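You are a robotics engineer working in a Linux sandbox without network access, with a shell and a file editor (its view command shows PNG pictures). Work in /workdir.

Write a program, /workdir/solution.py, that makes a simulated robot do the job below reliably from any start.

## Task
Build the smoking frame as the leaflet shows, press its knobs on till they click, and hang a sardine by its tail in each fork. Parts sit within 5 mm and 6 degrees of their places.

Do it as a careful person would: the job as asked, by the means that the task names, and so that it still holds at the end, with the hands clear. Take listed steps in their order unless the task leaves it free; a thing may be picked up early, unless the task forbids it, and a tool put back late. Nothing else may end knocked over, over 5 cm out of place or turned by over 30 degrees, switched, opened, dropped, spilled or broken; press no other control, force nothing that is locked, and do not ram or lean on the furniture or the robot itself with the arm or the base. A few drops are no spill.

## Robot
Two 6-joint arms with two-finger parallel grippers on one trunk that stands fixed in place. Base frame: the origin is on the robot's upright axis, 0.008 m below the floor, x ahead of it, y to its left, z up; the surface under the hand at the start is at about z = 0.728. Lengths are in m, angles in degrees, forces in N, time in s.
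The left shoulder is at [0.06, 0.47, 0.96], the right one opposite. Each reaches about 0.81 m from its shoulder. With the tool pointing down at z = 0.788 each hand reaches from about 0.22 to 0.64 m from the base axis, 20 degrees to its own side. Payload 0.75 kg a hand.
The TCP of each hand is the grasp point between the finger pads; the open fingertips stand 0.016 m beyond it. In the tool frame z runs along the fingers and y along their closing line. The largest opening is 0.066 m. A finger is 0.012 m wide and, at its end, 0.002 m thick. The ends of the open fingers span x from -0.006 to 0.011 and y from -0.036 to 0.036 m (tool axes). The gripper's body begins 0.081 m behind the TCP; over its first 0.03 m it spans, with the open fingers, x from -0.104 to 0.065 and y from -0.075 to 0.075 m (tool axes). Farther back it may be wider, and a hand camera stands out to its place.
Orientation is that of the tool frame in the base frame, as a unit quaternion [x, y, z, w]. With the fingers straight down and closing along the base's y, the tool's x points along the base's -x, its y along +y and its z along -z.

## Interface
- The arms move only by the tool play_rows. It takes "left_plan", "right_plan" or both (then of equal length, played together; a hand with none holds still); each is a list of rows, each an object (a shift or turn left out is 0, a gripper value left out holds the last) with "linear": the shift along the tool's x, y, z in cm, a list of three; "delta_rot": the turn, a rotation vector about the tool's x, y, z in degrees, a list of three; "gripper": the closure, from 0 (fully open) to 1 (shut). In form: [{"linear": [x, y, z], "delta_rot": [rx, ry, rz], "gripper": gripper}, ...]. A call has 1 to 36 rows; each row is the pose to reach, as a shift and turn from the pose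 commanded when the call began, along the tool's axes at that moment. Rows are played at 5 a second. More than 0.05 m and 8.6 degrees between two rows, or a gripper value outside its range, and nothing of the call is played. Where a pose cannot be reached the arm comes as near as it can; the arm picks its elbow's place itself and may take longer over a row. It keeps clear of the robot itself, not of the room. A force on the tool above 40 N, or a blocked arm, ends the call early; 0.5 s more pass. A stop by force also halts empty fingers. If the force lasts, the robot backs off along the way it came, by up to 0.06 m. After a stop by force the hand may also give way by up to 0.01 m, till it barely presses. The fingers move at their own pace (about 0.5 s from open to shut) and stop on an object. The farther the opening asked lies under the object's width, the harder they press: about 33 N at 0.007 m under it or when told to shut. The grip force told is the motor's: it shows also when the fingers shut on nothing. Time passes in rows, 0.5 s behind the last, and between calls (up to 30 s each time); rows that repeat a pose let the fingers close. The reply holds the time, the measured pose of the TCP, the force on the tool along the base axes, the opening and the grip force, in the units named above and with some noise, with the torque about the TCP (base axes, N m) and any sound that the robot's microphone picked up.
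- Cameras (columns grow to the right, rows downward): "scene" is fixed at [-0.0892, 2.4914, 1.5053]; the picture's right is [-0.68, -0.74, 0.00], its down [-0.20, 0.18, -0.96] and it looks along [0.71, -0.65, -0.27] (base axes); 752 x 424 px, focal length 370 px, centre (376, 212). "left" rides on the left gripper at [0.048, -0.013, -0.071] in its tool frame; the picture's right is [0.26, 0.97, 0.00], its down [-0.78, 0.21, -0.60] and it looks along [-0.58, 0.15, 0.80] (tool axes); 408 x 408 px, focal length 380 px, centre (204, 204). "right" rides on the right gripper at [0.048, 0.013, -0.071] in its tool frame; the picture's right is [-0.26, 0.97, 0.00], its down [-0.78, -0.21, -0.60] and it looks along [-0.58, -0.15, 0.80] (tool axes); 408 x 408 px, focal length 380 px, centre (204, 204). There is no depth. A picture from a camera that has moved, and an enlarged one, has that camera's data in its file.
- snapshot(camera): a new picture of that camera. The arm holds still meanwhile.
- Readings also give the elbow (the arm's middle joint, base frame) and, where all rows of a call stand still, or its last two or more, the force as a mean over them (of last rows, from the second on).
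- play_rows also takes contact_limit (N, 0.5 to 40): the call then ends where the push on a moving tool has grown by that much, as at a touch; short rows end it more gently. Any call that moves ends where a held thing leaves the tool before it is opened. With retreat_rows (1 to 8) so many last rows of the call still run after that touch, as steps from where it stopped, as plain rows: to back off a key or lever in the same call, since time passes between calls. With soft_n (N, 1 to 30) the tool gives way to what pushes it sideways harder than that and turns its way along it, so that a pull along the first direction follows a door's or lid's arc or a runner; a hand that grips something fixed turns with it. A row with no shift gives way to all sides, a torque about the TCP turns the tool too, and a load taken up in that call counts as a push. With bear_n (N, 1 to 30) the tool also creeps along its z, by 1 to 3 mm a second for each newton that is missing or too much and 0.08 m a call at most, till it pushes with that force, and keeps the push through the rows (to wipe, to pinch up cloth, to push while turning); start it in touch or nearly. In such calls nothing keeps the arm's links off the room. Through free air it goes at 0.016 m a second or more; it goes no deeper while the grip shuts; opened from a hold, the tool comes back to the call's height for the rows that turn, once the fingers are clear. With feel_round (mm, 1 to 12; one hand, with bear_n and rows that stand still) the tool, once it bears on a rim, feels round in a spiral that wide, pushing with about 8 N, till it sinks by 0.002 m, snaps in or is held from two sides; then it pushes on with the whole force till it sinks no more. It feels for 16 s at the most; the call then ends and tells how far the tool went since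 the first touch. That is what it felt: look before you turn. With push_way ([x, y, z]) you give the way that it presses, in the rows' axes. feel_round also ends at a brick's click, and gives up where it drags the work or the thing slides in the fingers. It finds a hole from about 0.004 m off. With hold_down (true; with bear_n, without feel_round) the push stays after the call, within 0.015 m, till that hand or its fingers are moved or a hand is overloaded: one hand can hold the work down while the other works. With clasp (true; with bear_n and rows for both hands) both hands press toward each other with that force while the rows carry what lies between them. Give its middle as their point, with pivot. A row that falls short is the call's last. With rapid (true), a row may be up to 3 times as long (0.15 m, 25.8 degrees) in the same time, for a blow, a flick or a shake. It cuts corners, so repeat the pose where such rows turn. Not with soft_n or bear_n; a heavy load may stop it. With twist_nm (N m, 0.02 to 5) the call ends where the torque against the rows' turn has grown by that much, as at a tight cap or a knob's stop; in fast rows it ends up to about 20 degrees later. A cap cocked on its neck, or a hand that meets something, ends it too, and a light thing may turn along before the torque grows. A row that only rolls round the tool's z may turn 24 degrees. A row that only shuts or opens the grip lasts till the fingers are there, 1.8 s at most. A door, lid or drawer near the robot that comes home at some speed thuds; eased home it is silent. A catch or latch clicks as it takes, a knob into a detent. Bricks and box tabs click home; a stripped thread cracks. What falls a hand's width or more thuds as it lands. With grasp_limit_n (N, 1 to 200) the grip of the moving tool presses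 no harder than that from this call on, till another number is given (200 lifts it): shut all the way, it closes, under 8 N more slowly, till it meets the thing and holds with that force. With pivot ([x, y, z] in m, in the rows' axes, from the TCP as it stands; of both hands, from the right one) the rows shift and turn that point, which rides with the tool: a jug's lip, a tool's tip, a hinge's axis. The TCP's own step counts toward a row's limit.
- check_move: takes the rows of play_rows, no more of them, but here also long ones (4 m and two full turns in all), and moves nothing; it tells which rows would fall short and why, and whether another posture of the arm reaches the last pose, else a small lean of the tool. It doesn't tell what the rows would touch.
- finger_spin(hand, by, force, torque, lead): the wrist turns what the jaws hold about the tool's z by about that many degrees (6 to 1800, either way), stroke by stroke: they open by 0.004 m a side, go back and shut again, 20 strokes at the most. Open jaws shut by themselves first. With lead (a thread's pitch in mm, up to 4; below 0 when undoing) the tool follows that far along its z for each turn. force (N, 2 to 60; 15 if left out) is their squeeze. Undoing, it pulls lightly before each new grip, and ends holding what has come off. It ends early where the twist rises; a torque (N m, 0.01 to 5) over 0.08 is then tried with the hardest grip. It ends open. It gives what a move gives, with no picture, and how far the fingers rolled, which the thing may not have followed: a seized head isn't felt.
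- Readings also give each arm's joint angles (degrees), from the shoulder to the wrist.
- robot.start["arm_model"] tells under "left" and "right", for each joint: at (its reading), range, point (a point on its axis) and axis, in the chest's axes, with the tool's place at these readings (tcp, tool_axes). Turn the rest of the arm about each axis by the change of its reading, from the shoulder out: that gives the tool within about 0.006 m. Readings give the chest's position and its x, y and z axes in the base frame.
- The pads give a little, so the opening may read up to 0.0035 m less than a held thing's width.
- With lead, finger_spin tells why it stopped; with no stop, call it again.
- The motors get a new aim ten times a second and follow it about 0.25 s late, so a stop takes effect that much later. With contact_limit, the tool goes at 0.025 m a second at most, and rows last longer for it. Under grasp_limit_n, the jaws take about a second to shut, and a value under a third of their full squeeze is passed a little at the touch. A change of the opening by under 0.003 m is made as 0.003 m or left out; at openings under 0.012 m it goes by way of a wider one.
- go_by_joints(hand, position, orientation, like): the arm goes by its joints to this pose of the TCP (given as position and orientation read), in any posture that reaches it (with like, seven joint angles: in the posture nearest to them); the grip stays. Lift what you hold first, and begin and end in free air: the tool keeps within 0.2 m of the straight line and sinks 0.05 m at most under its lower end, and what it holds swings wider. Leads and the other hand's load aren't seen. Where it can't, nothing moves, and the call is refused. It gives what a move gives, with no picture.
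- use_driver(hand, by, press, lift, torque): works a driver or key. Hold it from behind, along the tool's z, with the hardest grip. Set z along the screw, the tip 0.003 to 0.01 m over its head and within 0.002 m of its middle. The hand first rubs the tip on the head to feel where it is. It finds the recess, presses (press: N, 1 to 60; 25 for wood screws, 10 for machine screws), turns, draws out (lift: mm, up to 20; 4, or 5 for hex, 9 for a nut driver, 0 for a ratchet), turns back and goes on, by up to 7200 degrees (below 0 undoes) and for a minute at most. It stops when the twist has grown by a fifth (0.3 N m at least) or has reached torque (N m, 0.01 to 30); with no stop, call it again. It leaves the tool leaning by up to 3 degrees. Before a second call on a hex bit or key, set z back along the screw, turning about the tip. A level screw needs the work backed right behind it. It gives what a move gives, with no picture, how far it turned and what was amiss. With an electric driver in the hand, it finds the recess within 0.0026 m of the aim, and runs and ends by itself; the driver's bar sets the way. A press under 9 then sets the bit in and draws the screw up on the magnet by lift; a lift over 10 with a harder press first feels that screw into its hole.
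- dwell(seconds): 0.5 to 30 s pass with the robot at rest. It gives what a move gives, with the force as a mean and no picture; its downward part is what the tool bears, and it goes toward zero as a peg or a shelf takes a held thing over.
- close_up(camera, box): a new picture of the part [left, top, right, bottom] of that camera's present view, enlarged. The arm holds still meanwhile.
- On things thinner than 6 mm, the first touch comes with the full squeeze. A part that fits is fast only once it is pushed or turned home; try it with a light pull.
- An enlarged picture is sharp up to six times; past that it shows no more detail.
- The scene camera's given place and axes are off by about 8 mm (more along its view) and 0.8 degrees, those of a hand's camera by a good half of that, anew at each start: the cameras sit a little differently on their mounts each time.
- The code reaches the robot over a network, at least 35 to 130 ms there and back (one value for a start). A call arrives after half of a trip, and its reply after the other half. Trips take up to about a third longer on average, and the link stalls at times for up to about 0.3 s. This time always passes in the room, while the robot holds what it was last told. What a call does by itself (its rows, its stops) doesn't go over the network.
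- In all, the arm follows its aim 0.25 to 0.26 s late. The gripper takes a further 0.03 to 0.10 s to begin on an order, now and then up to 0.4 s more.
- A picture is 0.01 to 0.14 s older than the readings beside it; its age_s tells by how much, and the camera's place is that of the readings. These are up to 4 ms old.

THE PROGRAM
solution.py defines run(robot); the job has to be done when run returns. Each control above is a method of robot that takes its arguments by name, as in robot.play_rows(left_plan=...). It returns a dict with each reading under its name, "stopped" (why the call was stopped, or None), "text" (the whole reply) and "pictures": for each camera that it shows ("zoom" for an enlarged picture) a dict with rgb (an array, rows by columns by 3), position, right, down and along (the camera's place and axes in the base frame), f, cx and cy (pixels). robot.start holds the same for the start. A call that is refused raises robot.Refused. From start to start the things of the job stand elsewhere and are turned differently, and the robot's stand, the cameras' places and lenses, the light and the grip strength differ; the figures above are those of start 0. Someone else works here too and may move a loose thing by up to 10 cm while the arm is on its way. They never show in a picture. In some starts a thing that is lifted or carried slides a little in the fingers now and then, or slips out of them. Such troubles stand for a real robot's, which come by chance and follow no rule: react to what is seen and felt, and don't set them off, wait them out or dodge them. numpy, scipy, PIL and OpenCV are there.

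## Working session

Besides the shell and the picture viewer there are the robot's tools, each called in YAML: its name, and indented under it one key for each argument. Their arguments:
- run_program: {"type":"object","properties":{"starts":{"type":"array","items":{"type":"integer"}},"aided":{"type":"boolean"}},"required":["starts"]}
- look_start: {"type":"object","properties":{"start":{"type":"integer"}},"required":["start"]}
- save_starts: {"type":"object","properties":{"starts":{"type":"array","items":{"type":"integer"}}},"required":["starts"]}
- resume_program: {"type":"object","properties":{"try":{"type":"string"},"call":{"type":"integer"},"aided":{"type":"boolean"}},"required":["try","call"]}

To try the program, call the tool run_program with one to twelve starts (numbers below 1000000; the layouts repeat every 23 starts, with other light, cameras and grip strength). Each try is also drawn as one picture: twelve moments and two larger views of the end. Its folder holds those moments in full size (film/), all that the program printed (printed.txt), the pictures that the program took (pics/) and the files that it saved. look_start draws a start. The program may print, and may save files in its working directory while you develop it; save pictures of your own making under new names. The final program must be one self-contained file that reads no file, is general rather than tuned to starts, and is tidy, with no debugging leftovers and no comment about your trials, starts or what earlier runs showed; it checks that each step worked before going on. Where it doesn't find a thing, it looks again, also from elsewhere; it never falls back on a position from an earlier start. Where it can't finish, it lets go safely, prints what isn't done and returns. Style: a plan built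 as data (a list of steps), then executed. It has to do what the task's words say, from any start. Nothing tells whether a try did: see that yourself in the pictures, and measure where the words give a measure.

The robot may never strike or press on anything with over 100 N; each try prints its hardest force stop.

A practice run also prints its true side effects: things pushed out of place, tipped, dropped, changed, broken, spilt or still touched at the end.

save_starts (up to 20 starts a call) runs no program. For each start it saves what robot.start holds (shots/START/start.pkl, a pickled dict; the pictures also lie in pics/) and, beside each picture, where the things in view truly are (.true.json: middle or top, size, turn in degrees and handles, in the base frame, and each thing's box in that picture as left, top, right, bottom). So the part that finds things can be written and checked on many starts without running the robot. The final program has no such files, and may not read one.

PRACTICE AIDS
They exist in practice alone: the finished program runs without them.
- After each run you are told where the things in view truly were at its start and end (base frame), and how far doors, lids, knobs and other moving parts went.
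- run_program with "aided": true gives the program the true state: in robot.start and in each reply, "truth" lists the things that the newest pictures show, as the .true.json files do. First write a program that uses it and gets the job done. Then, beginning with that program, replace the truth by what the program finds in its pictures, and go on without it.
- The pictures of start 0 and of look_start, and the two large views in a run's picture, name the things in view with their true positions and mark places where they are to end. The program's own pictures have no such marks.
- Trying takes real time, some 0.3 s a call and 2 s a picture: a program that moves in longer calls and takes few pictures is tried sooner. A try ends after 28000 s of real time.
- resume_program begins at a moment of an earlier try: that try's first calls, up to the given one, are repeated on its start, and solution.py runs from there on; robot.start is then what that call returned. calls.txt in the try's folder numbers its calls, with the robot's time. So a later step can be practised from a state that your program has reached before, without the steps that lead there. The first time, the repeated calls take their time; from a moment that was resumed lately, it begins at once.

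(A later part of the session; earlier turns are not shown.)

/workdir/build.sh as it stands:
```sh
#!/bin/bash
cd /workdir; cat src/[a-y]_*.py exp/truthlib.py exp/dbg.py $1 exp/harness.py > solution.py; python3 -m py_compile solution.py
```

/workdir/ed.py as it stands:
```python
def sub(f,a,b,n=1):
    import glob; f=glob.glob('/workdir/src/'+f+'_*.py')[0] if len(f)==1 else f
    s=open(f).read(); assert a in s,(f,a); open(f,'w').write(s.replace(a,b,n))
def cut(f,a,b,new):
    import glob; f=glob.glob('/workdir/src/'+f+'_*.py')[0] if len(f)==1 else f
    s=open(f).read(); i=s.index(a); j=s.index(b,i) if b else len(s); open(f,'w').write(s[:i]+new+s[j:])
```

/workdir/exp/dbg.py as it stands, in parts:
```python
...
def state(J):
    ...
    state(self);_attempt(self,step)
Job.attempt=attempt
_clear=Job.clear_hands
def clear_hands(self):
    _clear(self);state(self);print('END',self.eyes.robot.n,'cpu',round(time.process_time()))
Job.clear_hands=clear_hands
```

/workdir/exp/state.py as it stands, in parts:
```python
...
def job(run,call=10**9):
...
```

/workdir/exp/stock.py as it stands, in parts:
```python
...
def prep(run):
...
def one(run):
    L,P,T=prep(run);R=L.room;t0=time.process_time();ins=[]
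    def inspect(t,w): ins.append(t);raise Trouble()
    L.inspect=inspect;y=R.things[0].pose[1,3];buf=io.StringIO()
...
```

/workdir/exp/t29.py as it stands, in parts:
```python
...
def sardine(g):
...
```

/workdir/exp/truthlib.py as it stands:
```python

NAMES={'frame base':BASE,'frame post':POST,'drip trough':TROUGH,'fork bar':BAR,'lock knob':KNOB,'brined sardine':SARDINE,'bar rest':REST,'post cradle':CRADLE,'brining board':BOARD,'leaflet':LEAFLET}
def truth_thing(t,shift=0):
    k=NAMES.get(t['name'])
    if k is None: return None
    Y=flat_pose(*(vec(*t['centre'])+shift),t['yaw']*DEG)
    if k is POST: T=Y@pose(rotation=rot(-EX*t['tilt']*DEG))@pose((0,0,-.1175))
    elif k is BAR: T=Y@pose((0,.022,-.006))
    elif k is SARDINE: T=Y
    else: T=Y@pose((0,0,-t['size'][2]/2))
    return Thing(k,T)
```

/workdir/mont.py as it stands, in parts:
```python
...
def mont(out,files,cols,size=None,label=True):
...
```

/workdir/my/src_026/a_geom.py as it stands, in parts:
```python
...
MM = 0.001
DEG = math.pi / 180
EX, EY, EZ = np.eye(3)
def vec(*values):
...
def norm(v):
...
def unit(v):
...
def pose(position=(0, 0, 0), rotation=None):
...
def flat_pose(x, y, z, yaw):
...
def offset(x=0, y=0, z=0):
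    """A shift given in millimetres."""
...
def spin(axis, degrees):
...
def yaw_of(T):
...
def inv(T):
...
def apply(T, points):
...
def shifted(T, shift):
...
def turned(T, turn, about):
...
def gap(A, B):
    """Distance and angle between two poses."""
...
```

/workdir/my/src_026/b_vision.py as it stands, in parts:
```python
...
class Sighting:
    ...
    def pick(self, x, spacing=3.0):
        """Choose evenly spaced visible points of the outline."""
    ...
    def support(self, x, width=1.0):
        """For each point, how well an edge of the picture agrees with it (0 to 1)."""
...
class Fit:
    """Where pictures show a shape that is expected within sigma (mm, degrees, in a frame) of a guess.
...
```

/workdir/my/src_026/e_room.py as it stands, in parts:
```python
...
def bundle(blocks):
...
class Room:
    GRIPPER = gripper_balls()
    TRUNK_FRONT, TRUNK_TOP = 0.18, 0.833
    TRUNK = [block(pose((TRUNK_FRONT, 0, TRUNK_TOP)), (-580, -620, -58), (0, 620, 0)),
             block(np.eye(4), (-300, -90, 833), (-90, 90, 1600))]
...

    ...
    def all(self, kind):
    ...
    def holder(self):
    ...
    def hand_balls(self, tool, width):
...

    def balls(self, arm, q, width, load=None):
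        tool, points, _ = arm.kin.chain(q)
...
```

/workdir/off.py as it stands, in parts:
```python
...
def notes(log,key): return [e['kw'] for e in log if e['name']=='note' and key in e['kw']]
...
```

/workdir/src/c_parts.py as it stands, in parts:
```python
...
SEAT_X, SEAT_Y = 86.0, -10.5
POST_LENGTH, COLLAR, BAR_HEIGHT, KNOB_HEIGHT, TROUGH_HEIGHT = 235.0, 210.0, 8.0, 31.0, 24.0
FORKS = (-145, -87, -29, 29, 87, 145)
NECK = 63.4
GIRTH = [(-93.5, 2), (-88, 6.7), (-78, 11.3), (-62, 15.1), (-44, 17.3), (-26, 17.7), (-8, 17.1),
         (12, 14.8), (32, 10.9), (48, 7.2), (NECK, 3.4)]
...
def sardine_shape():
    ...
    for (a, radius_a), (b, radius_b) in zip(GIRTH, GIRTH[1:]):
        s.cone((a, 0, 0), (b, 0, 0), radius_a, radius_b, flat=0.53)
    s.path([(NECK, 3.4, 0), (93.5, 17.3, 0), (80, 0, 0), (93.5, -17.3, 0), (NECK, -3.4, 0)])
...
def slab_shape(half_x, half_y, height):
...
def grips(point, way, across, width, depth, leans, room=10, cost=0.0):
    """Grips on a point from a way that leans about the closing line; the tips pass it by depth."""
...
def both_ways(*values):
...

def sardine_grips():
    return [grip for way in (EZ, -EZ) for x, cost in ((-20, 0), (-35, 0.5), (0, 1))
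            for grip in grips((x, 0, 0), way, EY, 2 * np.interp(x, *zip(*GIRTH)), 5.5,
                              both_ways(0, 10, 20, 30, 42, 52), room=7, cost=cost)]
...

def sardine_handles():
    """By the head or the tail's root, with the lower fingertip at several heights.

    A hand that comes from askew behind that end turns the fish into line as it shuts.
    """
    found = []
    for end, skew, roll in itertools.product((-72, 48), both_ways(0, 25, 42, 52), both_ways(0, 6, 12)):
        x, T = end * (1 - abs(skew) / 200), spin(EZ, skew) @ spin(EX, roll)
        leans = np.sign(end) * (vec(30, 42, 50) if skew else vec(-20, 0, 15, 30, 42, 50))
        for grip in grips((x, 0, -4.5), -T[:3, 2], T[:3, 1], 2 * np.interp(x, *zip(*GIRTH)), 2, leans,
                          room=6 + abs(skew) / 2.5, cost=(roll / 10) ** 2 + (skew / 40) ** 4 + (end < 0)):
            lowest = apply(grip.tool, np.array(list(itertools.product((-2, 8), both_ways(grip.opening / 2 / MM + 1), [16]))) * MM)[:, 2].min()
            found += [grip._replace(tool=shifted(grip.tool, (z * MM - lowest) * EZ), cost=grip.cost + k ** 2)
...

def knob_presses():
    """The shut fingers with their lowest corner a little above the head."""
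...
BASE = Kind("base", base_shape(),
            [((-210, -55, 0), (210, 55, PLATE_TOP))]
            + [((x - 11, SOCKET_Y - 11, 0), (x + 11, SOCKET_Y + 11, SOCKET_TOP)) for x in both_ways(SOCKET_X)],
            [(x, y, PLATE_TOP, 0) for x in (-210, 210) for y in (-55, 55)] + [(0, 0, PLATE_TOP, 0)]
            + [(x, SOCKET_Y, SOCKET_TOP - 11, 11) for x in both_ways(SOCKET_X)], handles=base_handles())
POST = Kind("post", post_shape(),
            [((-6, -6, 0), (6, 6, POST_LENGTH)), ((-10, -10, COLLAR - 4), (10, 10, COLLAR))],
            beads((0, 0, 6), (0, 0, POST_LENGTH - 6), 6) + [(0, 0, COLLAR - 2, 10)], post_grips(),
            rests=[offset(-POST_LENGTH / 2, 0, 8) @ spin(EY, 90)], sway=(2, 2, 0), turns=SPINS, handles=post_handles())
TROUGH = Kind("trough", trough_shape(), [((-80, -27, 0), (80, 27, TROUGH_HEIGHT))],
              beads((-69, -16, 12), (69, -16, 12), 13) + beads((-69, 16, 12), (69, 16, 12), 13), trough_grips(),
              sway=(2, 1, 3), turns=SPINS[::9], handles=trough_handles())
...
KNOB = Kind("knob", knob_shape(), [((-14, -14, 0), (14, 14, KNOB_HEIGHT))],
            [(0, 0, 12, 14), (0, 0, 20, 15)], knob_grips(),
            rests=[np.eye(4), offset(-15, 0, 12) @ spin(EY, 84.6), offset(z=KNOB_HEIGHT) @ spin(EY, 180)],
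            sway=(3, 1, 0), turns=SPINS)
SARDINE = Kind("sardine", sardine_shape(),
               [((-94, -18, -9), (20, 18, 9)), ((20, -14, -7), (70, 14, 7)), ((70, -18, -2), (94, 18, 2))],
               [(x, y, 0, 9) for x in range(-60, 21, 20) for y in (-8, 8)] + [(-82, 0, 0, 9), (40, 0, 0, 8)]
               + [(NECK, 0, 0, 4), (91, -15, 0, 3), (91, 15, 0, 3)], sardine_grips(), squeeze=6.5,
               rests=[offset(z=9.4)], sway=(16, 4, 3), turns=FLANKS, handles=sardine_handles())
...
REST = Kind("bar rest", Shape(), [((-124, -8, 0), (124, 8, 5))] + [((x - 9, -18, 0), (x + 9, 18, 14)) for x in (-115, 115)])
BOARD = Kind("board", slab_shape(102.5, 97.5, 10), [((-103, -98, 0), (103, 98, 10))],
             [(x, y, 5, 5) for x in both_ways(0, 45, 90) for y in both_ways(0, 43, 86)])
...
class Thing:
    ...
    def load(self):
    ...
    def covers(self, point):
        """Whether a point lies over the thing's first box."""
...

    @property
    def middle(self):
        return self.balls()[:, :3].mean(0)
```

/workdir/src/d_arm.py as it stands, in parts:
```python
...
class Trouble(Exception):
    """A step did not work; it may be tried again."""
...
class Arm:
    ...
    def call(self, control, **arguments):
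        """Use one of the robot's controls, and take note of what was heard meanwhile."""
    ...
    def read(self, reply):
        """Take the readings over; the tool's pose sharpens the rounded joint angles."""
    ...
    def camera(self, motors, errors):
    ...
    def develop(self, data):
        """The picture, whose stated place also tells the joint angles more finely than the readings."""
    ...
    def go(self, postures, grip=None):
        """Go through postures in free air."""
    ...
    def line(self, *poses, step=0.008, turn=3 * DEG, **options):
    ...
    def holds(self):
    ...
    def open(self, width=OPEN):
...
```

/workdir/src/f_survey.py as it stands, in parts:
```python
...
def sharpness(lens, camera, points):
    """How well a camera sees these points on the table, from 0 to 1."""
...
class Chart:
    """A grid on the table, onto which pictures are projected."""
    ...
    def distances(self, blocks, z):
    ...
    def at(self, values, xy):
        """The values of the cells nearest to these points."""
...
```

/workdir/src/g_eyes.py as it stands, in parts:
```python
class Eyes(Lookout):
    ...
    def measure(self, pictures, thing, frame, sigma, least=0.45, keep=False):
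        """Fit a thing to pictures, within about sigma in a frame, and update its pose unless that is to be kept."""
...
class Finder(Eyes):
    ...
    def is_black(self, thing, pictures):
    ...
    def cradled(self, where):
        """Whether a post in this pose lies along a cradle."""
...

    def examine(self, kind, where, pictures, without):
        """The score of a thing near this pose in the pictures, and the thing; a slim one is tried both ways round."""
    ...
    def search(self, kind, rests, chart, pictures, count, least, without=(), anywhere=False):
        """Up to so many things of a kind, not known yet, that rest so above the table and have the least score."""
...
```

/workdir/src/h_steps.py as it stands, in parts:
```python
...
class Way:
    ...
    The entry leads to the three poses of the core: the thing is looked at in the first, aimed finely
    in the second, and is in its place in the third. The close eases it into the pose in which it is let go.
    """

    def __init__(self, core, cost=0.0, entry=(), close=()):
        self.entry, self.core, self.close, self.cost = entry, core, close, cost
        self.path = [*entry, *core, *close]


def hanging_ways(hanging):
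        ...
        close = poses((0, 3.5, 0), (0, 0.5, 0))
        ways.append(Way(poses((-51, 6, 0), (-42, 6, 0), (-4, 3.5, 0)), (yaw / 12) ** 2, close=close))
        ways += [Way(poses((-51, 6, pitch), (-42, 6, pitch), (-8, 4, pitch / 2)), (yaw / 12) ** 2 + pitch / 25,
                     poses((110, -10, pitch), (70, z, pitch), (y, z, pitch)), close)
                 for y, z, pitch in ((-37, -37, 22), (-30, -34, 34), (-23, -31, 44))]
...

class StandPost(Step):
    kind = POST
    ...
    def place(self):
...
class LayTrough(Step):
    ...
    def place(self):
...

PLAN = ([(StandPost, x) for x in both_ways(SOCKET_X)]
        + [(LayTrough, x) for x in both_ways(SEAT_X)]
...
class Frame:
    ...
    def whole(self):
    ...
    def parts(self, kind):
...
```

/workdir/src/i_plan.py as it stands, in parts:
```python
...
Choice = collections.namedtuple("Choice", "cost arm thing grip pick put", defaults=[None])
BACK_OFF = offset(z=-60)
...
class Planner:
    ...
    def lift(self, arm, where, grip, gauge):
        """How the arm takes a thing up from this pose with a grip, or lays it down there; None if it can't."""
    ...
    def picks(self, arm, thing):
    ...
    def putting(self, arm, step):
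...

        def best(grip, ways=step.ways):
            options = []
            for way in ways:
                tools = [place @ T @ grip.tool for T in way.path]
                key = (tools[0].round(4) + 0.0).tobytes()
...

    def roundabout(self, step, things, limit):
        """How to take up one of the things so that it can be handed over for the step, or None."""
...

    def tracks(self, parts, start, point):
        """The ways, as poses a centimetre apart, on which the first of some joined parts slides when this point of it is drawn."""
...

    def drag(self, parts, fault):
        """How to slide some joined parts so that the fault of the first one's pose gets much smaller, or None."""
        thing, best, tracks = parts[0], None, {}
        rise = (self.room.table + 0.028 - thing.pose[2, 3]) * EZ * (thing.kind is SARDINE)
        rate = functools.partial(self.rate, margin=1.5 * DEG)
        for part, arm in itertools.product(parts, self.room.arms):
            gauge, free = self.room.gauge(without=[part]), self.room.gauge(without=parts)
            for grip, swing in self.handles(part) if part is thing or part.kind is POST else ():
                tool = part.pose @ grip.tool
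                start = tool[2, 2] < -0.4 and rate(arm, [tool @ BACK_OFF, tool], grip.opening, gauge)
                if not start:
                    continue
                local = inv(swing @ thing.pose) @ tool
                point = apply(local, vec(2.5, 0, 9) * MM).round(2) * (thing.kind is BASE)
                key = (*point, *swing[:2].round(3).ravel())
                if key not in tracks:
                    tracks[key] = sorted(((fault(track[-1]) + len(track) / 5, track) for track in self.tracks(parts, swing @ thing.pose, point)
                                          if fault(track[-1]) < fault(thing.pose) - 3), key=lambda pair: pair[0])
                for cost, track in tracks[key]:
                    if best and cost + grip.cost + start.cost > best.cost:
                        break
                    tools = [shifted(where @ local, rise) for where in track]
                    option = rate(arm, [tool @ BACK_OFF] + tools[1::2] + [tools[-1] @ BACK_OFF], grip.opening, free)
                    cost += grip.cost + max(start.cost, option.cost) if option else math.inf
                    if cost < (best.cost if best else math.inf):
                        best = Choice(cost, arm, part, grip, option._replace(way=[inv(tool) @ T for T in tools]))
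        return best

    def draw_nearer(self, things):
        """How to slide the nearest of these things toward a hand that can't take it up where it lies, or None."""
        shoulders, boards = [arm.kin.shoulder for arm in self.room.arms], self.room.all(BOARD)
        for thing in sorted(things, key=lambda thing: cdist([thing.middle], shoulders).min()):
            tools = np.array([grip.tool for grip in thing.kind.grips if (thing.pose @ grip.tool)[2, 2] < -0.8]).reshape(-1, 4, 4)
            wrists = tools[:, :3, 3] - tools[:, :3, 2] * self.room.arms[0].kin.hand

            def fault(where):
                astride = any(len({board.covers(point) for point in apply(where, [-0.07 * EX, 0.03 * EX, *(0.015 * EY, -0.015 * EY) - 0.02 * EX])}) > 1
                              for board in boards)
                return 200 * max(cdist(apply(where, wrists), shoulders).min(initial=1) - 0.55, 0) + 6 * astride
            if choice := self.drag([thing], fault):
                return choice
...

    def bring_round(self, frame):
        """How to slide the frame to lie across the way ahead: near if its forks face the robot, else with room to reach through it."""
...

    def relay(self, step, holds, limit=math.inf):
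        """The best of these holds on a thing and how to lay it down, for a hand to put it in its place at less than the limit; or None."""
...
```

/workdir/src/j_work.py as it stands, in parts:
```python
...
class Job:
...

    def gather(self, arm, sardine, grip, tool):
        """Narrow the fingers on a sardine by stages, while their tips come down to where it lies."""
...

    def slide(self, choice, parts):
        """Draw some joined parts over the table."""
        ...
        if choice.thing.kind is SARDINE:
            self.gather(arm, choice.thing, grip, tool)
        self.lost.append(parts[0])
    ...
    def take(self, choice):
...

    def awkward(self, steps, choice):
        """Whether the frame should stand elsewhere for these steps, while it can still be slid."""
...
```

```bash
cd /workdir && cp -r src my/src_029 && PYTHONPATH=. python3 - <<'E'
from ed import *
cut('c','def sardine_handles','def knob_presses','''def sardine_handles():
    """By the head, the middle or the tail's root; a hand from askew behind an end turns the fish into line as it shuts."""
    found = []
    for (end, outward, cost), skew, roll in itertools.product(((-72, -1, 1), (-26, 0, 0), (48, 1, 1)), both_ways(0, 25, 42, 52), both_ways(0, 8, 16)):
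        x, T = end * (1 - abs(skew) / 200), spin(EZ, skew) @ spin(EX, roll)
        if outward or not skew:
            found += grips((x, 0, -4.5), -T[:3, 2], T[:3, 1], 2 * girth(x), 4, outward * vec(30, 42, 50) if skew else both_ways(0, 15, 30, 42, 50),
                           room=6 + abs(skew) / 2.5, cost=cost + (roll / 12) ** 2 + (skew / 40) ** 4)
    return found


''')
sub('c','2 * np.interp(x, *zip(*GIRTH)), 5.5','2 * girth(x), 5.5')
sub('c','def sardine_grips','''def girth(x):
    return np.interp(x, *zip(*GIRTH))


def sardine_grips''')
sub('c','flat=0.53)','flat=FLATNESS)')
sub('c','NECK = 63.4\n','NECK, FLATNESS = 63.4, 0.53\n')
sub('e','''    def balls(self, arm, q, width, load=None):''','''    def headroom(self, tool, width):
        """How far the hand is above the mat and the boards."""
        balls = self.hand_balls(tool, width)
        boards = bundle(self.unknown + [b for board in self.all(BOARD) for b in board.blocks()])
        over = distances(boards, balls[:, :3] * (1, 1, 0) + (self.table + 5 * MM) * EZ) < balls[:, 3] + 2 * MM
        return (balls[:, 2] - balls[:, 3] - self.table - BOARD_HEIGHT * MM * over).min()

    def balls(self, arm, q, width, load=None):''')
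sub('e','TRUNK_FRONT, TRUNK_TOP = 0.18, 0.833','TRUNK_FRONT, TRUNK_TOP = 0.185, 0.838')
sub('e','(-580, -620, -58)','(-580, -620, -63)')
sub('c','TROUGH_HEIGHT = 235.0, 210.0, 8.0, 31.0, 24.0','TROUGH_HEIGHT, BOARD_HEIGHT = 235.0, 210.0, 8.0, 31.0, 24.0, 10.0')
sub('c','slab_shape(102.5, 97.5, 10), [((-103, -98, 0), (103, 98, 10))]','slab_shape(102.5, 97.5, BOARD_HEIGHT), [((-103, -98, 0), (103, 98, BOARD_HEIGHT))]')
cut('i','    def roundabout','    def tracks','''    def holds(self, thing):
        """Each way in which a hand can take the thing up."""
        return [Choice(pick.cost, arm, thing, thing.kind.grips[k], pick) for arm in self.room.arms for k, pick in self.picks(arm, thing).items()]

    def roundabout(self, step, things, limit):
        """How to take up one of the things so that it can be handed over for the step, or None."""
        for thing in things:
            if (holds := self.holds(thing)) and (relay := self.relay(step, holds, limit)):
                return relay[0]
        return None

    def hemmed_in(self, frame):
        """The things that no hand will take up once the posts stand."""
        things = self.room.things
        self.room.things = things + [Thing(POST, step.place()) for step in frame.steps if step.kind is POST]
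        found = [thing for thing in things if thing.kind in (TROUGH, KNOB, SARDINE) and not self.holds(thing)]
        self.room.things = things
        return found

    def bite(self, sardine, grip, tool):
        """How far the worse fingertip reaches below the place where its pad would touch the sardine, mm."""
        x, across = grip.tool[0, 3] / MM, tool[:3, 1] @ sardine.pose[:3, 1:3] * (1, FLATNESS)
        touch = girth(x) * unit(across) * (1, FLATNESS)
        return min(sardine.point(x, *side * touch)[2] - apply(tool, [(edge * MM, side * grip.width / 2, 16 * MM) for edge in (-2, 8)])[:, 2].min()
                   for side in (1, -1)) / MM

    def handles(self, thing):
        """Each grip by which a thing can be drawn, with how the thing is moved by the fingers' shutting."""
        if thing.kind is not SARDINE:
            return [(grip, np.eye(4)) for grip in thing.kind.handles]
        level, found = flat_pose(*thing.pose[:3, 3], yaw_of(thing.pose)), []
        for grip in SARDINE.handles:
            tool = shifted(level @ grip.tool, grip.tool[0, 3] * thing.pose[2, 0] * EZ)
            bite = self.bite(thing, grip, shifted(tool, -min(self.room.headroom(tool, grip.width + 5 * MM), 0) * EZ))
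            if bite > -2:
                tool = shifted(tool, max(2 * MM - self.room.headroom(tool, grip.opening), 0) * EZ)
                skew = math.atan(-grip.tool[0, 1] / grip.tool[1, 1])
                found.append((grip._replace(tool=inv(thing.pose) @ tool, cost=grip.cost + max(3 - bite, 0) ** 2 / 2),
                              turned(level, EZ * skew, thing.point(55 * np.sign(grip.tool[0, 3]), 0, 0)) @ inv(thing.pose)))
        return found

''')
cut('i','    def drag(self','    def bring_round','''    def drag(self, parts, fault):
        """How to slide some joined parts so that the fault of the first one's pose gets much smaller, or None.

        A sardine is held clear of the boards' edges meanwhile, and is tipped over at the end if it doesn't lie flat.
        """
        thing, best, tracks = parts[0], None, {}
        rise = (self.room.table + 0.03 - thing.pose[2, 3]) * EZ * (thing.kind is SARDINE)
        endings = [[spin(EX, way * angle) for angle in (10, 20, 30)] for way in (1, -1)] if abs(thing.pose[2, 1]) > 0.5 else [[]]
        rate = functools.partial(self.rate, margin=1.5 * DEG)
        for part, arm in itertools.product(parts, self.room.arms):
            gauge, free = self.room.gauge(without=[part]), self.room.gauge(without=parts)
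            for grip, swing in self.handles(part) if part is thing or part.kind is POST else ():
                tool = part.pose @ grip.tool
                start = tool[2, 2] < -0.4 and rate(arm, [tool @ BACK_OFF, tool], grip.opening, gauge)
                if not start:
                    continue
                local = inv(swing @ thing.pose) @ tool
                point = apply(local, vec(2.5, 0, 9) * MM).round(2) * (thing.kind is BASE)
                key = (*point, *swing[:2].round(3).ravel())
                if key not in tracks:
                    tracks[key] = sorted(((fault(track[-1]) + len(track) / 5, track) for track in self.tracks(parts, swing @ thing.pose, point)
                                          if fault(track[-1]) < fault(thing.pose) - 3), key=lambda pair: pair[0])
                for (cost, track), ending in itertools.product(tracks[key], endings):
                    if best and cost + grip.cost + start.cost > best.cost:
                        break
                    tools = [shifted(where @ local, rise) for where in track + [track[-1] @ T for T in ending]]
                    option = rate(arm, [tool @ BACK_OFF] + tools[1:-1:2] + [tools[-1], tools[-1] @ BACK_OFF], grip.opening, free)
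                    cost += grip.cost + max(start.cost, option.cost) if option else math.inf
                    if cost < (best.cost if best else math.inf):
                        best = Choice(cost, arm, part, grip, option._replace(way=[inv(tool) @ T for T in tools]))
        return best

    def draw_nearer(self, things):
        """How to slide the nearest of these things that no hand can take up to where one can, or None."""
        room, shoulders = self.room, [arm.kin.shoulder for arm in self.room.arms]
        marks = vec((-70, 0, 0), (30, 0, 0), (-20, 30, 0), (-20, -30, 0)) * MM
        for thing in sorted(things, key=lambda thing: cdist([thing.middle], shoulders).min()):
            tools = np.array([grip.tool for grip in thing.kind.grips if grip.tool[2, 2] < -0.8]).reshape(-1, 4, 4)
            wrists = tools[:, :3, 3] - tools[:, :3, 2] * room.arms[0].kin.hand
            blocks = room.blocks([thing] + room.all(BOARD))

            def fault(where):
                astride = any(len({board.covers(mark) for mark in apply(where, marks)}) > 1 for board in room.all(BOARD))
                return (200 * max(cdist(apply(where, wrists), shoulders).min(initial=1) - 0.55, 0)
                        + 100 * max(0.03 - distances(blocks, apply(where, marks)).min(), 0)
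                        + 6 * astride + 6 * (gap(where, thing.pose)[0] < 0.025))
            if not self.holds(thing) and (choice := self.drag([thing], fault)):
                return choice
        return None

''')
sub('i','''    def relay(self''','''    def aside(self, arm):
        """How the arm lays what it holds down near the robot, or None."""
        gauge, grip = self.room.gauge(without=[arm.held]), arm.held.grip
        options = (self.lift(arm, where, grip, gauge) for where in self.landings(arm.held))
        return next((option for option in options if option and option.cost < grip.cost + 3), None)

    def relay(self''')
sub('i','''            for way in ways:
                tools =''','''            for way in (way for way in step.ways if way.facing * (way.core[0][1] @ grip.tool[:, 2]) >= 0):
                tools =''')
sub('i','def best(grip, ways=step.ways):','def best(grip):')
sub('h','''in which it is let go.
    """

    def __init__(self, core, cost=0.0, entry=(), close=()):
        self.entry, self.core, self.close, self.cost = entry, core, close, cost
''','''in which it is let go.
    Facing tells whether the fingers have to point along the place's y or against it.
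    """

    def __init__(self, core, cost=0.0, entry=(), close=(), facing=0):
        self.entry, self.core, self.close, self.cost, self.facing = entry, core, close, cost, facing
''')
sub('h','(yaw / 12) ** 2, close=close))','(yaw / 12) ** 2, close=close, facing=1))')
sub('h','(y, z, pitch)), close)','(y, z, pitch)), close, facing=-1)')
sub('h','''class StandPost(Step):''','''class ClearWay(Step):
    action = "clear"

    def __str__(self):
        return "the clearing of the posts' surroundings"


class StandPost(Step):''')
sub('h','PLAN = ([(StandPost','PLAN = ([(ClearWay, 0)]\n        + [(StandPost')
cut('j','    def gather','    def slide','''    def gather(self, arm, grip, tool):
        """Narrow the fingers on a sardine by stages, while their tips come down to where it lies."""
        widths = np.linspace(grip.opening, grip.width + 5 * MM, 4)
        for wider, width in zip(widths, [*widths[1:], widths[-1]]):
            sink = min(self.room.headroom(tool, wider), self.room.headroom(tool, width), 12 * MM) + (-MM if wider > width else MM)
            arm.line(shifted(tool, -sink * EZ), grip=width, free=False, grasp_limit_n=SARDINE.squeeze)

''')
sub('j','self.gather(arm, choice.thing, grip, tool)','self.gather(arm, grip, tool)')
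sub('j','''    def awkward(self''','''    def clear(self, step):
        """Bring forward a thing that the posts would bar the way to."""
        if arm := self.room.holder():
            self.set_down(arm, self.planner.aside(arm) or self.errand.pick)
        things = self.planner.hemmed_in(self.frame) if step.tries < 8 else []
        if holds := [hold for thing in things for hold in self.planner.holds(thing)]:
            self.take(min(holds, key=lambda hold: hold.cost))
        elif drag := self.planner.draw_nearer([thing for thing in things if thing.kind is TROUGH]):
            self.slide(drag, [drag.thing])
        else:
            step.done = True

    def awkward(self''')
cut('g','    def examine(self','    def inspect','''    def guesses(self, kind, where):
        """Poses near this one in which a thing may lie, each with its sigma and what it lacks in likelihood; the likely ones first."""
        middle, table = Thing(kind, where).middle, self.room.table
        poses = [turned(where, EZ * turn, middle) for turn in ((0, math.pi) if kind in (POST, SARDINE) else (0,))]
        aboard = kind is SARDINE and any(board.covers(middle) for board in self.room.all(BOARD))
        for T in poses:
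            if aboard:
                yield flat_pose(*T[:2, 3], table + 19 * MM, yaw_of(T)), (4, 4, 0.5, 1, 0.5, 3), 0
            elif kind is POST and self.cradled(T):
                yield shifted(T, (table + 17.5 * MM - middle[2]) * EZ), (0.5, 4, 4, 2, 0.3, 0), -0.15
            else:
                yield T, (4, 4, 4) + kind.sway, 0
        for T, (roll, height) in itertools.product(poses, ((45, 14), (90, 18), (135, 14)) if kind is SARDINE else ()):
            yield flat_pose(*T[:2, 3], table + (height + 8 * aboard) * MM, yaw_of(T)) @ spin(EX, roll), (4, 4, 4) + kind.sway, 0.04

    def examine(self, kind, where, pictures, without):
        """The score of a thing near this pose in the pictures, and the thing."""
        views = sorted(pictures, key=lambda p: -sharpness(p, p.camera, apply(where, kind.balls[:, :3])).mean())[:5]
        screens = [(t.kind.shape, t.pose) for t in self.room.things if t.kind.shape.solids and t not in without]
        score, thing = -1, None
        for guess, sigma, handicap in self.guesses(kind, where):
            if handicap > 0 and not 0.25 < score < 0.72:
                break
            fit = Fit(kind.shape, views, guess, pose(Thing(kind, guess).middle, guess[:3, :3]), sigma, screens)
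            if fit.score - handicap > score:
                score, thing = fit.score - handicap, Thing(kind, fit.pose)
        return score * (kind is POST or self.is_black(thing, views) == (kind in self.BLACK)), thing

''')
sub('exp/dbg.py','Job.attempt=attempt\n','''Job.attempt=attempt
_clr=Job.clear
def clear(self,step):
    state(self);_clr(self,step)
Job.clear=clear
''')
E
cat exp/stock.py
```

```text
"""stock.py [-v] runs: offline stock-taking against truth"""
import os; os.environ['OMP_NUM_THREADS']='1';os.environ['OPENBLAS_NUM_THREADS']='1'
import sys; sys.path.insert(0,'/workdir')
from off import *
import resource,io
cv2.setNumThreads(1)
exec(open('exp/truthlib.py').read())
V='-v' in sys.argv
def prep(run):
    log,pics=load(run);sw=notes(log,'sweep')[0]['sweep'];L=Finder(Fake(log,pics));n=notes(log,'errors')[-1]
    for a in L.arms: a.learn(n['errors'][a.side])
    L.room.table=n['base'][2,3];P=[]
    for p in pics:
        if p['cam']!='scene' and 0<p['n']<=sw[-1]:
            a=L.arms[p['cam']=='right'];a.read(p['read']);P.append(a.develop(dict(p,rgb=rgb(p))));P[-1].n=p['n']
    L.room.things=[Thing(BASE,n['base'])]
    T=[t for t in map(truth_thing,truths(log,sw[-1])) if t];B=[t for t in T if t.kind is BASE][0].pose
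    for t in T: t.pose=shifted(t.pose,n['base'][:3,3]-B[:3,3])
    return L,P,T
def one(run):
    L,P,T=prep(run);R=L.room;t0=time.process_time();ins=[]
    def inspect(t,w): ins.append(t);raise Trouble()
    L.inspect=inspect;y=R.things[0].pose[1,3];buf=io.StringIO()
    with contextlib.redirect_stdout(buf):
        L.mark_out(P);L.take_stock(Chart((.2,y-.68),(.88,y+.68),.003),P,.5)
    o=f'{run} mat {np.sort(R.mat[1][0][:2]*2)} leaf {R.all(LEAFLET)[0].pose[:2,3]-inv(R.mat[0][0])[:2,3]} {time.process_time()-t0:.0f}s {resource.getrusage(0).ru_maxrss>>10}MB ins {len(ins)}'
    near=lambda a,b:a.kind is b.kind and norm(a.middle-b.middle)<.012
    o+=' MISS '+' '.join(f'{t.kind.name}{t.middle[:2].round(2)}' for t in T if len(t.kind.balls) and not any(near(t,u) for u in R.things))
    o+=' FALSE '+' '.join(f'{t.kind.name}{t.middle[:2].round(2)}' for t in R.things if len(t.kind.balls) and not any(near(t,u) for u in T))
    return o+('\n'+re.sub(r'\s+',' ',buf.getvalue().replace('\n',';')) if V else '')
if __name__=='__main__':
    import multiprocessing as mp
    rs=[os.path.basename(os.path.dirname(r)) for a in sys.argv[1:] if a!='-v' for r in sorted(glob.glob(f'runs/{a}*/log.pkl'))]
    with mp.Pool(2,maxtasksperchild=1) as p:
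        for r in p.imap(one,rs): print(r,flush=True)
```

```bash
cd /workdir && PYTHONPATH=. python3 - <<'E'
from ed import *
sub('i','''            tools = np.array([grip.tool for grip in thing.kind.grips if grip.tool[2, 2] < -0.8]).reshape(-1, 4, 4)
''','''            tools = np.array([grip.tool for grip in thing.kind.grips if (thing.level @ grip.tool)[2, 2] < -0.8]).reshape(-1, 4, 4)
''')
sub('i','< fault(thing.pose) - 3)','< fault(thing.level) - 3)')
sub('i','level, found = flat_pose(*thing.pose[:3, 3], yaw_of(thing.pose)), []','level, found = thing.level, []')
sub('i',"if abs(thing.pose[2, 1]) > 0.5 else [[]]","if abs((thing.pose - thing.level)[2, 1]) > 0.5 else [[]]")
sub('c','''    @property
    def middle(self):''','''    @property
    def level(self):
        """Its pose, but for a sardine's tilt."""
        return flat_pose(*self.pose[:3, 3], yaw_of(self.pose)) if self.kind is SARDINE else self.pose

    @property
    def middle(self):''')
sub('exp/stock.py',"    return o+(","""    for t in R.all(SARDINE)+R.all(POST):
        u=min([u for u in T if u.kind is t.kind],key=lambda u:norm(u.middle-t.middle));d=((t.middle-u.middle) if t.kind is POST else (t.pose-u.pose)[:3,3])/MM;roll=math.degrees(math.asin(t.pose[2,1]))
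        if np.abs(d).max()>2.5 or abs(roll)>8: o+=f'\\n   {t.kind.name} {u.middle[:2].round(2)} h {(u.pose[2,3]-R.table)/MM:.0f} err {d.round(1)} roll {roll:.0f}'
    return o+(""")
sub('exp/stock.py',"Chart((.2,y-.68)","Chart((.16,y-.68)")
E
time python3 exp/stock.py 029 027_start20 025 026 2>&1 | sed 's/mat .* leaf [^]]*]//'
```

```text
Still running in the background as job /tmp/bash_jobs.1000/03f891fc39d9 (pid 2801).
```

```bash
cat /tmp/bash_jobs.1000/03f891fc39d9/stdout | sed 's/  */ /g' | cut -c1-200; tail -5 /tmp/bash_jobs.1000/03f891fc39d9/stderr
```

```text
029_start0 64s 374MB ins 0 MISS FALSE 
 sardine [ 0.71 -0.14] h 13 err [ 3.8 -0.2 -1.3] roll -2
 sardine [0.64 0.6 ] h 19 err [-3.4 0.5 -0.5] roll -1
 sardine [0.57 0.6 ] h 19 err [-2.9 0.1 -0.7] roll 0
 sardine [ 0.51 -0.18] h 19 err [ 3.6 -1.2 -0.6] roll -1
 sardine [ 0.58 -0.16] h 19 err [ 3.3 -0.3 -0.6] roll -1
 sardine [0.48 0.68] h 19 err [-3.7 -1.4 -0.7] roll 0
 post [0.36 0.58] h 18 err [-3.2 -1.7 -1.1] roll 0
029_start10 68s 364MB ins 0 MISS FALSE 
029_start11 69s 371MB ins 2 MISS post[ 0.25 -0.35] FALSE 
029_start15 81s 408MB ins 0 MISS FALSE 
 sardine [0.49 0.34] h 19 err [-0.3 0.4 -2.6] roll 20
 sardine [0.6 0.35] h 11 err [0.5 1.3 1.1] roll 16
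 sardine [ 0.75 -0.32] h 9 err [-3.8 -0.4 0.8] roll 4
 post [ 0.32 -0.41] h 17 err [-3.3 1.8 0. ] roll 0
029_start16 88s 396MB ins 1 MISS sardine[ 0.76 -0.4 ] FALSE 
 post [ 0.35 -0.44] h 17 err [-4.8 2.9 -0.1] roll -0
029_start17 66s 392MB ins 0 MISS FALSE 
 sardine [0.44 0.72] h 10 err [1.1 0.4 0.2] roll -9
029_start2 83s 399MB ins 0 MISS FALSE 
 sardine [0.61 0.48] h 18 err [-1.2 -0.1 1.4] roll -18
 sardine [0.54 0.48] h 18 err [-0.7 0.8 -0.3] roll -27
 sardine [ 0.67 -0.27] h 13 err [-1.2 -1. -1.6] roll 33
029_start3 70s 423MB ins 0 MISS FALSE 
 sardine [ 0.61 -0.42] h 18 err [5. 1.1 0.5] roll -1
 sardine [ 0.47 -0.39] h 18 err [ 4.4 -0.2 0.7] roll 0
 sardine [ 0.75 -0.38] h 8 err [5.3 2.4 1.3] roll -2
 sardine [0.65 0.29] h 18 err [-4.6 1.5 0.7] roll -1
 sardine [0.58 0.31] h 18 err [-5.1 0.1 0.5] roll -0
 sardine [0.52 0.33] h 18 err [-5.5 -0.7 -4.4] roll -14
 post [ 0.32 -0.38] h 17 err [ 4.6 -3.1 0.2] roll 0
 post [0.37 0.32] h 17 err [-6.5 -2.6 -0.2] roll 0
027_start20 76s 405MB ins 1 MISS FALSE 
 sardine [0.57 0.37] h 19 err [ 1.4 -0.7 -5.1] roll 17
 sardine [ 0.75 -0.33] h 9 err [-2.6 -0.6 1.8] roll 3
 sardine [0.51 0.39] h 19 err [ 0.1 -0.4 -3.2] roll -21
025_start15 76s 379MB ins 2 MISS FALSE 
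 sardine [0.6 0.35] h 11 err [0.9 1.3 0.6] roll 16
 sardine [ 0.53 -0.36] h 19 err [-1.3 1. 1.4] roll -13
 sardine [ 0.75 -0.32] h 9 err [-3.4 -0.4 -0.4] roll -1
 post [0.28 0.34] h 17 err [5. 2.3 0. ] roll 1
 post [ 0.32 -0.41] h 17 err [-2.5 2.1 0.3] roll -0
025_start18 65s 431MB ins 0 MISS FALSE 
 sardine [0.52 0.76] h 12 err [ 1.2 -0.4 0.5] roll 25
025_start22 79s 372MB ins 2 MISS FALSE 
 sardine [0.57 0.26] h 19 err [-1.4 -0.1 -5.9] roll -16
 post [0.34 0.35] h 18 err [-3. -0.2 -1.2] roll -0
025_start49 59s 397MB ins 0 MISS FALSE 
 sardine [ 0.56 -0.37] h 18 err [ 5.4 -0. 0.5] roll -1
 sardine [ 0.42 -0.34] h 18 err [ 4.6 -1.6 0.4] roll -0
 sardine [ 0.7 -0.33] h 8 err [6. 2.6 2.4] roll -4
 sardine [0.47 0.38] h 18 err [-6.7 0.3 0.2] roll -0
 sardine [0.6 0.35] h 18 err [-5.8 2.1 0.5] roll -1
 sardine [0.54 0.36] h 18 err [-6.5 1.9 -3.1] roll 19
 post [ 0.27 -0.33] h 17 err [ 3.2 -3.6 -0.2] roll 0
 post [0.32 0.38] h 17 err [-7.3 -2.7 -0.2] roll 0
026_start0 58s 366MB ins 0 MISS FALSE 
 sardine [ 0.71 -0.14] h 13 err [ 3.2 -0.3 -2. ] roll -1
 sardine [0.57 0.6 ] h 19 err [-3.1 0.2 -0.4] roll 0
 sardine [0.64 0.6 ] h 19 err [-3.4 0.2 -0.5] roll -0
 sardine [ 0.58 -0.16] h 19 err [ 3.6 0.1 -0.9] roll -1
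 sardine [ 0.51 -0.18] h 19 err [ 3.8 -1.3 -0.8] roll -1
 sardine [0.48 0.68] h 19 err [-4.3 -2.1 -0.3] roll 0
 post [0.36 0.58] h 18 err [-3.2 -1.3 -1.2] roll -0
026_start10 57s 371MB ins 0 MISS FALSE 
 sardine [ 0.79 -0.51] h 13 err [-1.6 -0.7 1.4] roll -10
026_start11 69s 376MB ins 0 MISS FALSE 
026_start12 56s 363MB ins 0 MISS FALSE 
 sardine [ 0.68 -0.39] h 8 err [2.6 1.7 0.8] roll 1
 sardine [ 0.38 -0.42] h 18 err [ 2.8 -0.8 0.5] roll -0
 sardine [0.63 0.33] h 18 err [-3.7 1.6 0.8] roll -1
 sardine [0.57 0.34] h 18 err [-3.4 0.6 0.8] roll 0
 sardine [0.5 0.35] h 18 err [-3.7 0.7 0.7] roll -0
 post [0.33 0.38] h 17 err [-4.1 -1.4 0.1] roll 0
026_start16 83s 350MB ins 2 MISS FALSE 
 sardine [0.49 0.32] h 19 err [-0.1 -0. -4.1] roll -17
 sardine [0.43 0.31] h 19 err [ 1.5 0.6 -4.9] roll -12
 sardine [ 0.65 -0.38] h 19 err [-7.3 -0.5 -0.5] roll -0
 sardine [ 0.76 -0.4 ] h 16 err [-3.1 -1. 0.1] roll 16
 post [0.27 0.29] h 17 err [ 0.1 2.8 -0.2] roll 0
 post [ 0.35 -0.44] h 17 err [-4. 1.2 -0.1] roll 0
026_start17 61s 365MB ins 0 MISS FALSE 
026_start20 67s 356MB ins 1 MISS FALSE 
 sardine [ 0.75 -0.33] h 9 err [-3.9 -1.3 2.4] roll 2
 sardine [0.57 0.37] h 19 err [ 1.3 -1.1 -5.7] roll -11
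026_start21 75s 373MB ins 0 MISS FALSE 
 sardine [0.51 0.41] h 19 err [-1.7 -0.3 -4.6] roll 24
 sardine [0.57 0.4 ] h 19 err [-2. 0.1 -3.4] roll 21
 sardine [ 0.7 -0.35] h 12 err [ 2.8 -0. 1.9] roll 0
026_start3 68s 353MB ins 0 MISS FALSE 
 sardine [ 0.61 -0.42] h 18 err [4.9 0.7 0.5] roll -0
 sardine [ 0.47 -0.39] h 18 err [ 4.6 -2.8 0.6] roll -0
 sardine [0.65 0.29] h 18 err [-4.8 2.3 0.6] roll -0
 sardine [0.58 0.31] h 18 err [-4.8 0.3 0.6] roll 0
 sardine [ 0.75 -0.38] h 8 err [5.4 2.5 1.2] roll -3
 sardine [0.52 0.33] h 18 err [-6.1 -3.6 -6.5] roll 51
 post [ 0.32 -0.38] h 17 err [ 3.5 -3.6 -0.3] roll -0
 post [0.37 0.32] h 17 err [-6.2 -2.2 -0.3] roll -0
026_start4 67s 381MB ins 0 MISS FALSE 
 sardine [0.57 0.31] h 19 err [-4. -1.4 -0.5] roll 1
 sardine [ 0.63 -0.4 ] h 11 err [-1.1 -0.1 1.6] roll 17
026_start6 57s 373MB ins 0 MISS FALSE 
 sardine [ 0.77 -0.38] h 13 err [ 2.6 1. -0.5] roll -7
026_start8 67s 379MB ins 0 MISS FALSE 
 post [0.34 0.31] h 17 err [-2.6 -0.8 -0.3] roll -0

real	14m51.413s
user	28m12.316s
sys	0m43.332s
```

```bash
cd /workdir && PYTHONPATH=. python3 - <<'E'
from ed import *
cut('g','    def guesses(self','    def examine','''    def guesses(self, kind, where):
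        """Poses near this one in which a thing may lie, each with its sigma and what it lacks in likelihood; the likely ones first."""
        middle, table = Thing(kind, where).middle, self.room.table
        poses = [turned(where, EZ * turn, middle) for turn in ((0, math.pi) if kind in (POST, SARDINE) else (0,))]
        aboard, *sides = (any(board.covers(middle + y * MM * where[:3, 1]) for board in self.room.all(BOARD)) for y in (0, -20, 20))
        loose, resting = (4, 4, 4) + kind.sway, (4, 4, 0.5, 1, 0.5, 3)
        for T in poses:
            if kind is SARDINE and aboard:
                yield flat_pose(*T[:2, 3], table + (BOARD_HEIGHT + 9) * MM, yaw_of(T)), resting, 0
            elif kind is POST and self.cradled(T):
                yield shifted(T, (table + 17.5 * MM - middle[2]) * EZ), (0.5, 4, 4, 2, 0.3, 0), -0.15
            else:
                yield T, loose, 0
        leaning = [(roll, 14, loose, 0.02) for roll in both_ways(50)] * (any(sides) and not all(sides))
        standing = [(90, BOARD_HEIGHT * aboard + 17.5, (4, 0.5, 4, 2, 3, 0.5), 0.1)]
        for (roll, height, sigma, handicap), T in itertools.product(leaning + standing if kind is SARDINE else (), poses):
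            yield flat_pose(*T[:2, 3], table + height * MM, yaw_of(T)) @ spin(EX, roll), sigma, handicap

''')
sub('exp/stock.py',"if np.abs(d).max()>2.5 or abs(roll)>8","if np.abs(d).max()>8 or abs(d[2])>2.5 or abs(roll)>10")
E
cat > exp/t58.py <<'E'
"""t58.py run call... : replays the relocation whose sweep ended at this call, for sardines"""
exec(open('/workdir/exp/state.py').read())
run=sys.argv[1];log,pics=load(run)
for n in map(int,sys.argv[2:]):
    J=job(run,n);R=J.room;E=J.eyes;E.daylight=110;sw=[s['sweep'] for s in notes(log,'sweep') if s['sweep'][-1]==n][0];P=[]
    for p in pics:
        if p['cam']!='scene' and p['n'] in sw: a=E.arms[p['cam']=='right'];a.read(p['read']);P.append(a.develop(dict(p,rgb=rgb(p))))
    def inspect(t,w): raise Trouble()
    E.inspect=inspect
    c=np.mean([p.camera[:3,3]+p.camera[:3,2]*(R.table-p.camera[2,3])/p.camera[2,2] for p in P],0)
    t=min([t for t in R.all(SARDINE) if t not in J.frame.whole()],key=lambda t:norm(t.middle-c))
    for f in E.search(SARDINE,[offset(z=h)@SARDINE.rests[0] for h in (0,5)],Chart(c[:2]-.25,c[:2]+.25,.003),P,1,.4,t.members,True): print(f.pose.round(3))
E
python3 exp/t58.py 029_start2 742; python3 exp/stock.py 029_start2 029_start16 026_start16 026_start3 2>&1 | sed 's/mat .* leaf [^]]*]//'
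```

```text
    sardine 0.67 0.0 [ 0.553 -0.206  0.753]
    sardine 0.67 1.0 [ 0.553 -0.206  0.753]
    sardine 0.67 1.0 [ 0.554 -0.205  0.753]
    sardine 0.48 0.67 [0.553 0.011 0.745]
[[ 0.577 -0.     0.817  0.553]
 [ 0.817  0.002 -0.577 -0.206]
 [-0.001  1.     0.001  0.753]
 [ 0.     0.     0.     1.   ]]
029_start2  67s 378MB ins 0 MISS  FALSE 
   sardine [ 0.67 -0.27] h 13 err [-1.2 -1.  -1.6] roll 33
029_start16  67s 359MB ins 1 MISS sardine[ 0.76 -0.4 ] FALSE 
026_start16  75s 359MB ins 2 MISS  FALSE 
   sardine [ 0.76 -0.4 ] h 16 err [-3.1 -1.   0.1] roll 16
026_start3  60s 353MB ins 0 MISS  FALSE 
   sardine [ 0.75 -0.38] h 8 err [3.8 3.4 0.3] roll -20
```

```bash
cd /workdir && cat > exp/t59.py <<'E'
"""t59.py run x y ...: all hypotheses for the true thing nearest x y"""
exec(open('/workdir/exp/stock.py').read().split("def one")[0]);out=[]
A=sys.argv[1:]
for run,x,y in zip(A[::3],A[1::3],A[2::3]):
    L,P,T=prep(run);R=L.room;R.things+=[t for t in T if t.kind is BOARD]
    t=min([t for t in T if t.kind is SARDINE],key=lambda t:norm(t.middle[:2]-(float(x),float(y))))
    views=sorted(P,key=lambda p:-sharpness(p,p.camera,t.balls()[:,:3]).mean())[:5];best=None
    for g,s,h in L.guesses(SARDINE,t.pose):
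        if g[:3,0]@t.pose[:3,0]<0 and 0: continue
        f=Fit(SARDINE.shape,views,g,pose(Thing(SARDINE,g).middle,g[:3,:3]),s,[(b.kind.shape,b.pose) for b in R.things])
        print(round(f.score,2),np.round(f.scores,2),((f.pose-t.pose)[:3,3]/MM).round(1),(np.arcsin(f.pose[2,:2])/DEG).round(),round(yaw_of(f.pose)/DEG))
        if not best or f.score>best.score: best=f
    for s in best.sightings:
        s.measure(best.x,4);c=s.at.mean(0);r=np.ptp(s.at,axis=0).max()/2+6;k=280/(2*r)
        im=cv2.warpAffine(np.ascontiguousarray(s.picture.rgb[...,::-1]),np.array([[k,0,140-k*c[0]],[0,k,140-k*c[1]]]),(280,280),flags=cv2.INTER_CUBIC)
        for a,g in zip(s.at,s.support(best.x,1.5)):
            u,v=np.round((a-c)*k+140).astype(int);im[v:v+1,u:u+1]=(0,255,255) if g>.4 else (0,0,255)
        out.append(im)
mont('/workdir/my/a.png',out,5)
E
python3 exp/t59.py 029_start16 .76 -.4 026_start16 .76 -.4 029_start2 .67 -.27
```

```text
0.51 [0.49 0.65 0.67 0.59 0.33] [-2.1 -0.4 -0.3] [-6. 16.] 78
0.36 [0.28 0.49 0.41 0.4  0.28] [-2.2 -3.3 -6.3] [  4. -62.] -100
0.32 [0.51 0.55 0.56 0.47 0.25] [ 0.4 -1.8 -4.6] [ -1. -73.] 80
0.28 [0.35 0.41 0.38 0.33 0.29] [-0.5 -8.3 -9.6] [  4. -86.] -98
0.5 [0.51 0.6  0.68 0.62 0.33] [-0.6 -0.6  1.9] [-8. 35.] 78
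0.39 [0.3  0.49 0.44 0.42 0.28] [-1.2 -6.5 -9.1] [ 3. 70.] -100
0.36 [0.4  0.56 0.61 0.54 0.28] [-0.6  4.7  0.8] [-0. 88.] 83
0.3 [0.41 0.47 0.45 0.44 0.28] [-13.4   1.8   0.8] [ 0. 88.] -97
0.5 [0.67 0.63 0.62 0.7  0.59] [-0.2 -3.1 -1.2] [-6. 37.] 79
0.46 [0.43 0.42 0.33 0.43 0.55] [-3.5 -1.9 -2.9] [  3. -57.] -98
0.5 [0.68 0.57 0.6  0.64 0.58] [-0.7 -4.4 -3.2] [ -2. -78.] 80
0.33 [0.4  0.35 0.36 0.39 0.42] [-4.3 -9.3 -4.6] [  4. -85.] -98
0.5 [0.67 0.63 0.62 0.69 0.59] [ 0.2 -3.2 -2. ] [-5. 38.] 79
0.43 [0.43 0.41 0.35 0.41 0.51] [-3.9 -7.  -3.8] [ 4. 62.] -99
0.48 [0.56 0.56 0.61 0.66 0.63] [-1.7 -2.6  0.9] [-0. 87.] 81
0.41 [0.5  0.43 0.48 0.55 0.43] [-11.8   2.6   0.9] [ 0. 86.] -95
0.67 [0.76 0.73 0.7  0.62 0.63] [-1.1 -0.7 -2.1] [ 1. 33.] 96
0.53 [0.63 0.67 0.68 0.56 0.62] [-3.  -3.1 -0.2] [  1. -75.] -83
0.42 [0.64 0.66 0.6  0.49 0.62] [ 0.1 -1.  -5.8] [ -0. -62.] 95
0.54 [0.64 0.68 0.69 0.56 0.6 ] [-2.6 -5.5 -0.8] [  1. -75.] -83
0.68 [0.76 0.73 0.7  0.62 0.63] [-1.1 -0.8 -1.9] [ 1. 33.] 96
0.62 [0.62 0.68 0.68 0.56 0.55] [-2.1 -8.4 -1.7] [ 2. 76.] -83
0.56 [0.63 0.62 0.6  0.57 0.59] [-6.8 -1.7  3.9] [-0. 89.] 97
0.56 [0.62 0.66 0.65 0.52 0.51] [-3.4 -9.5  3.8] [ 0. 81.] -83
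```

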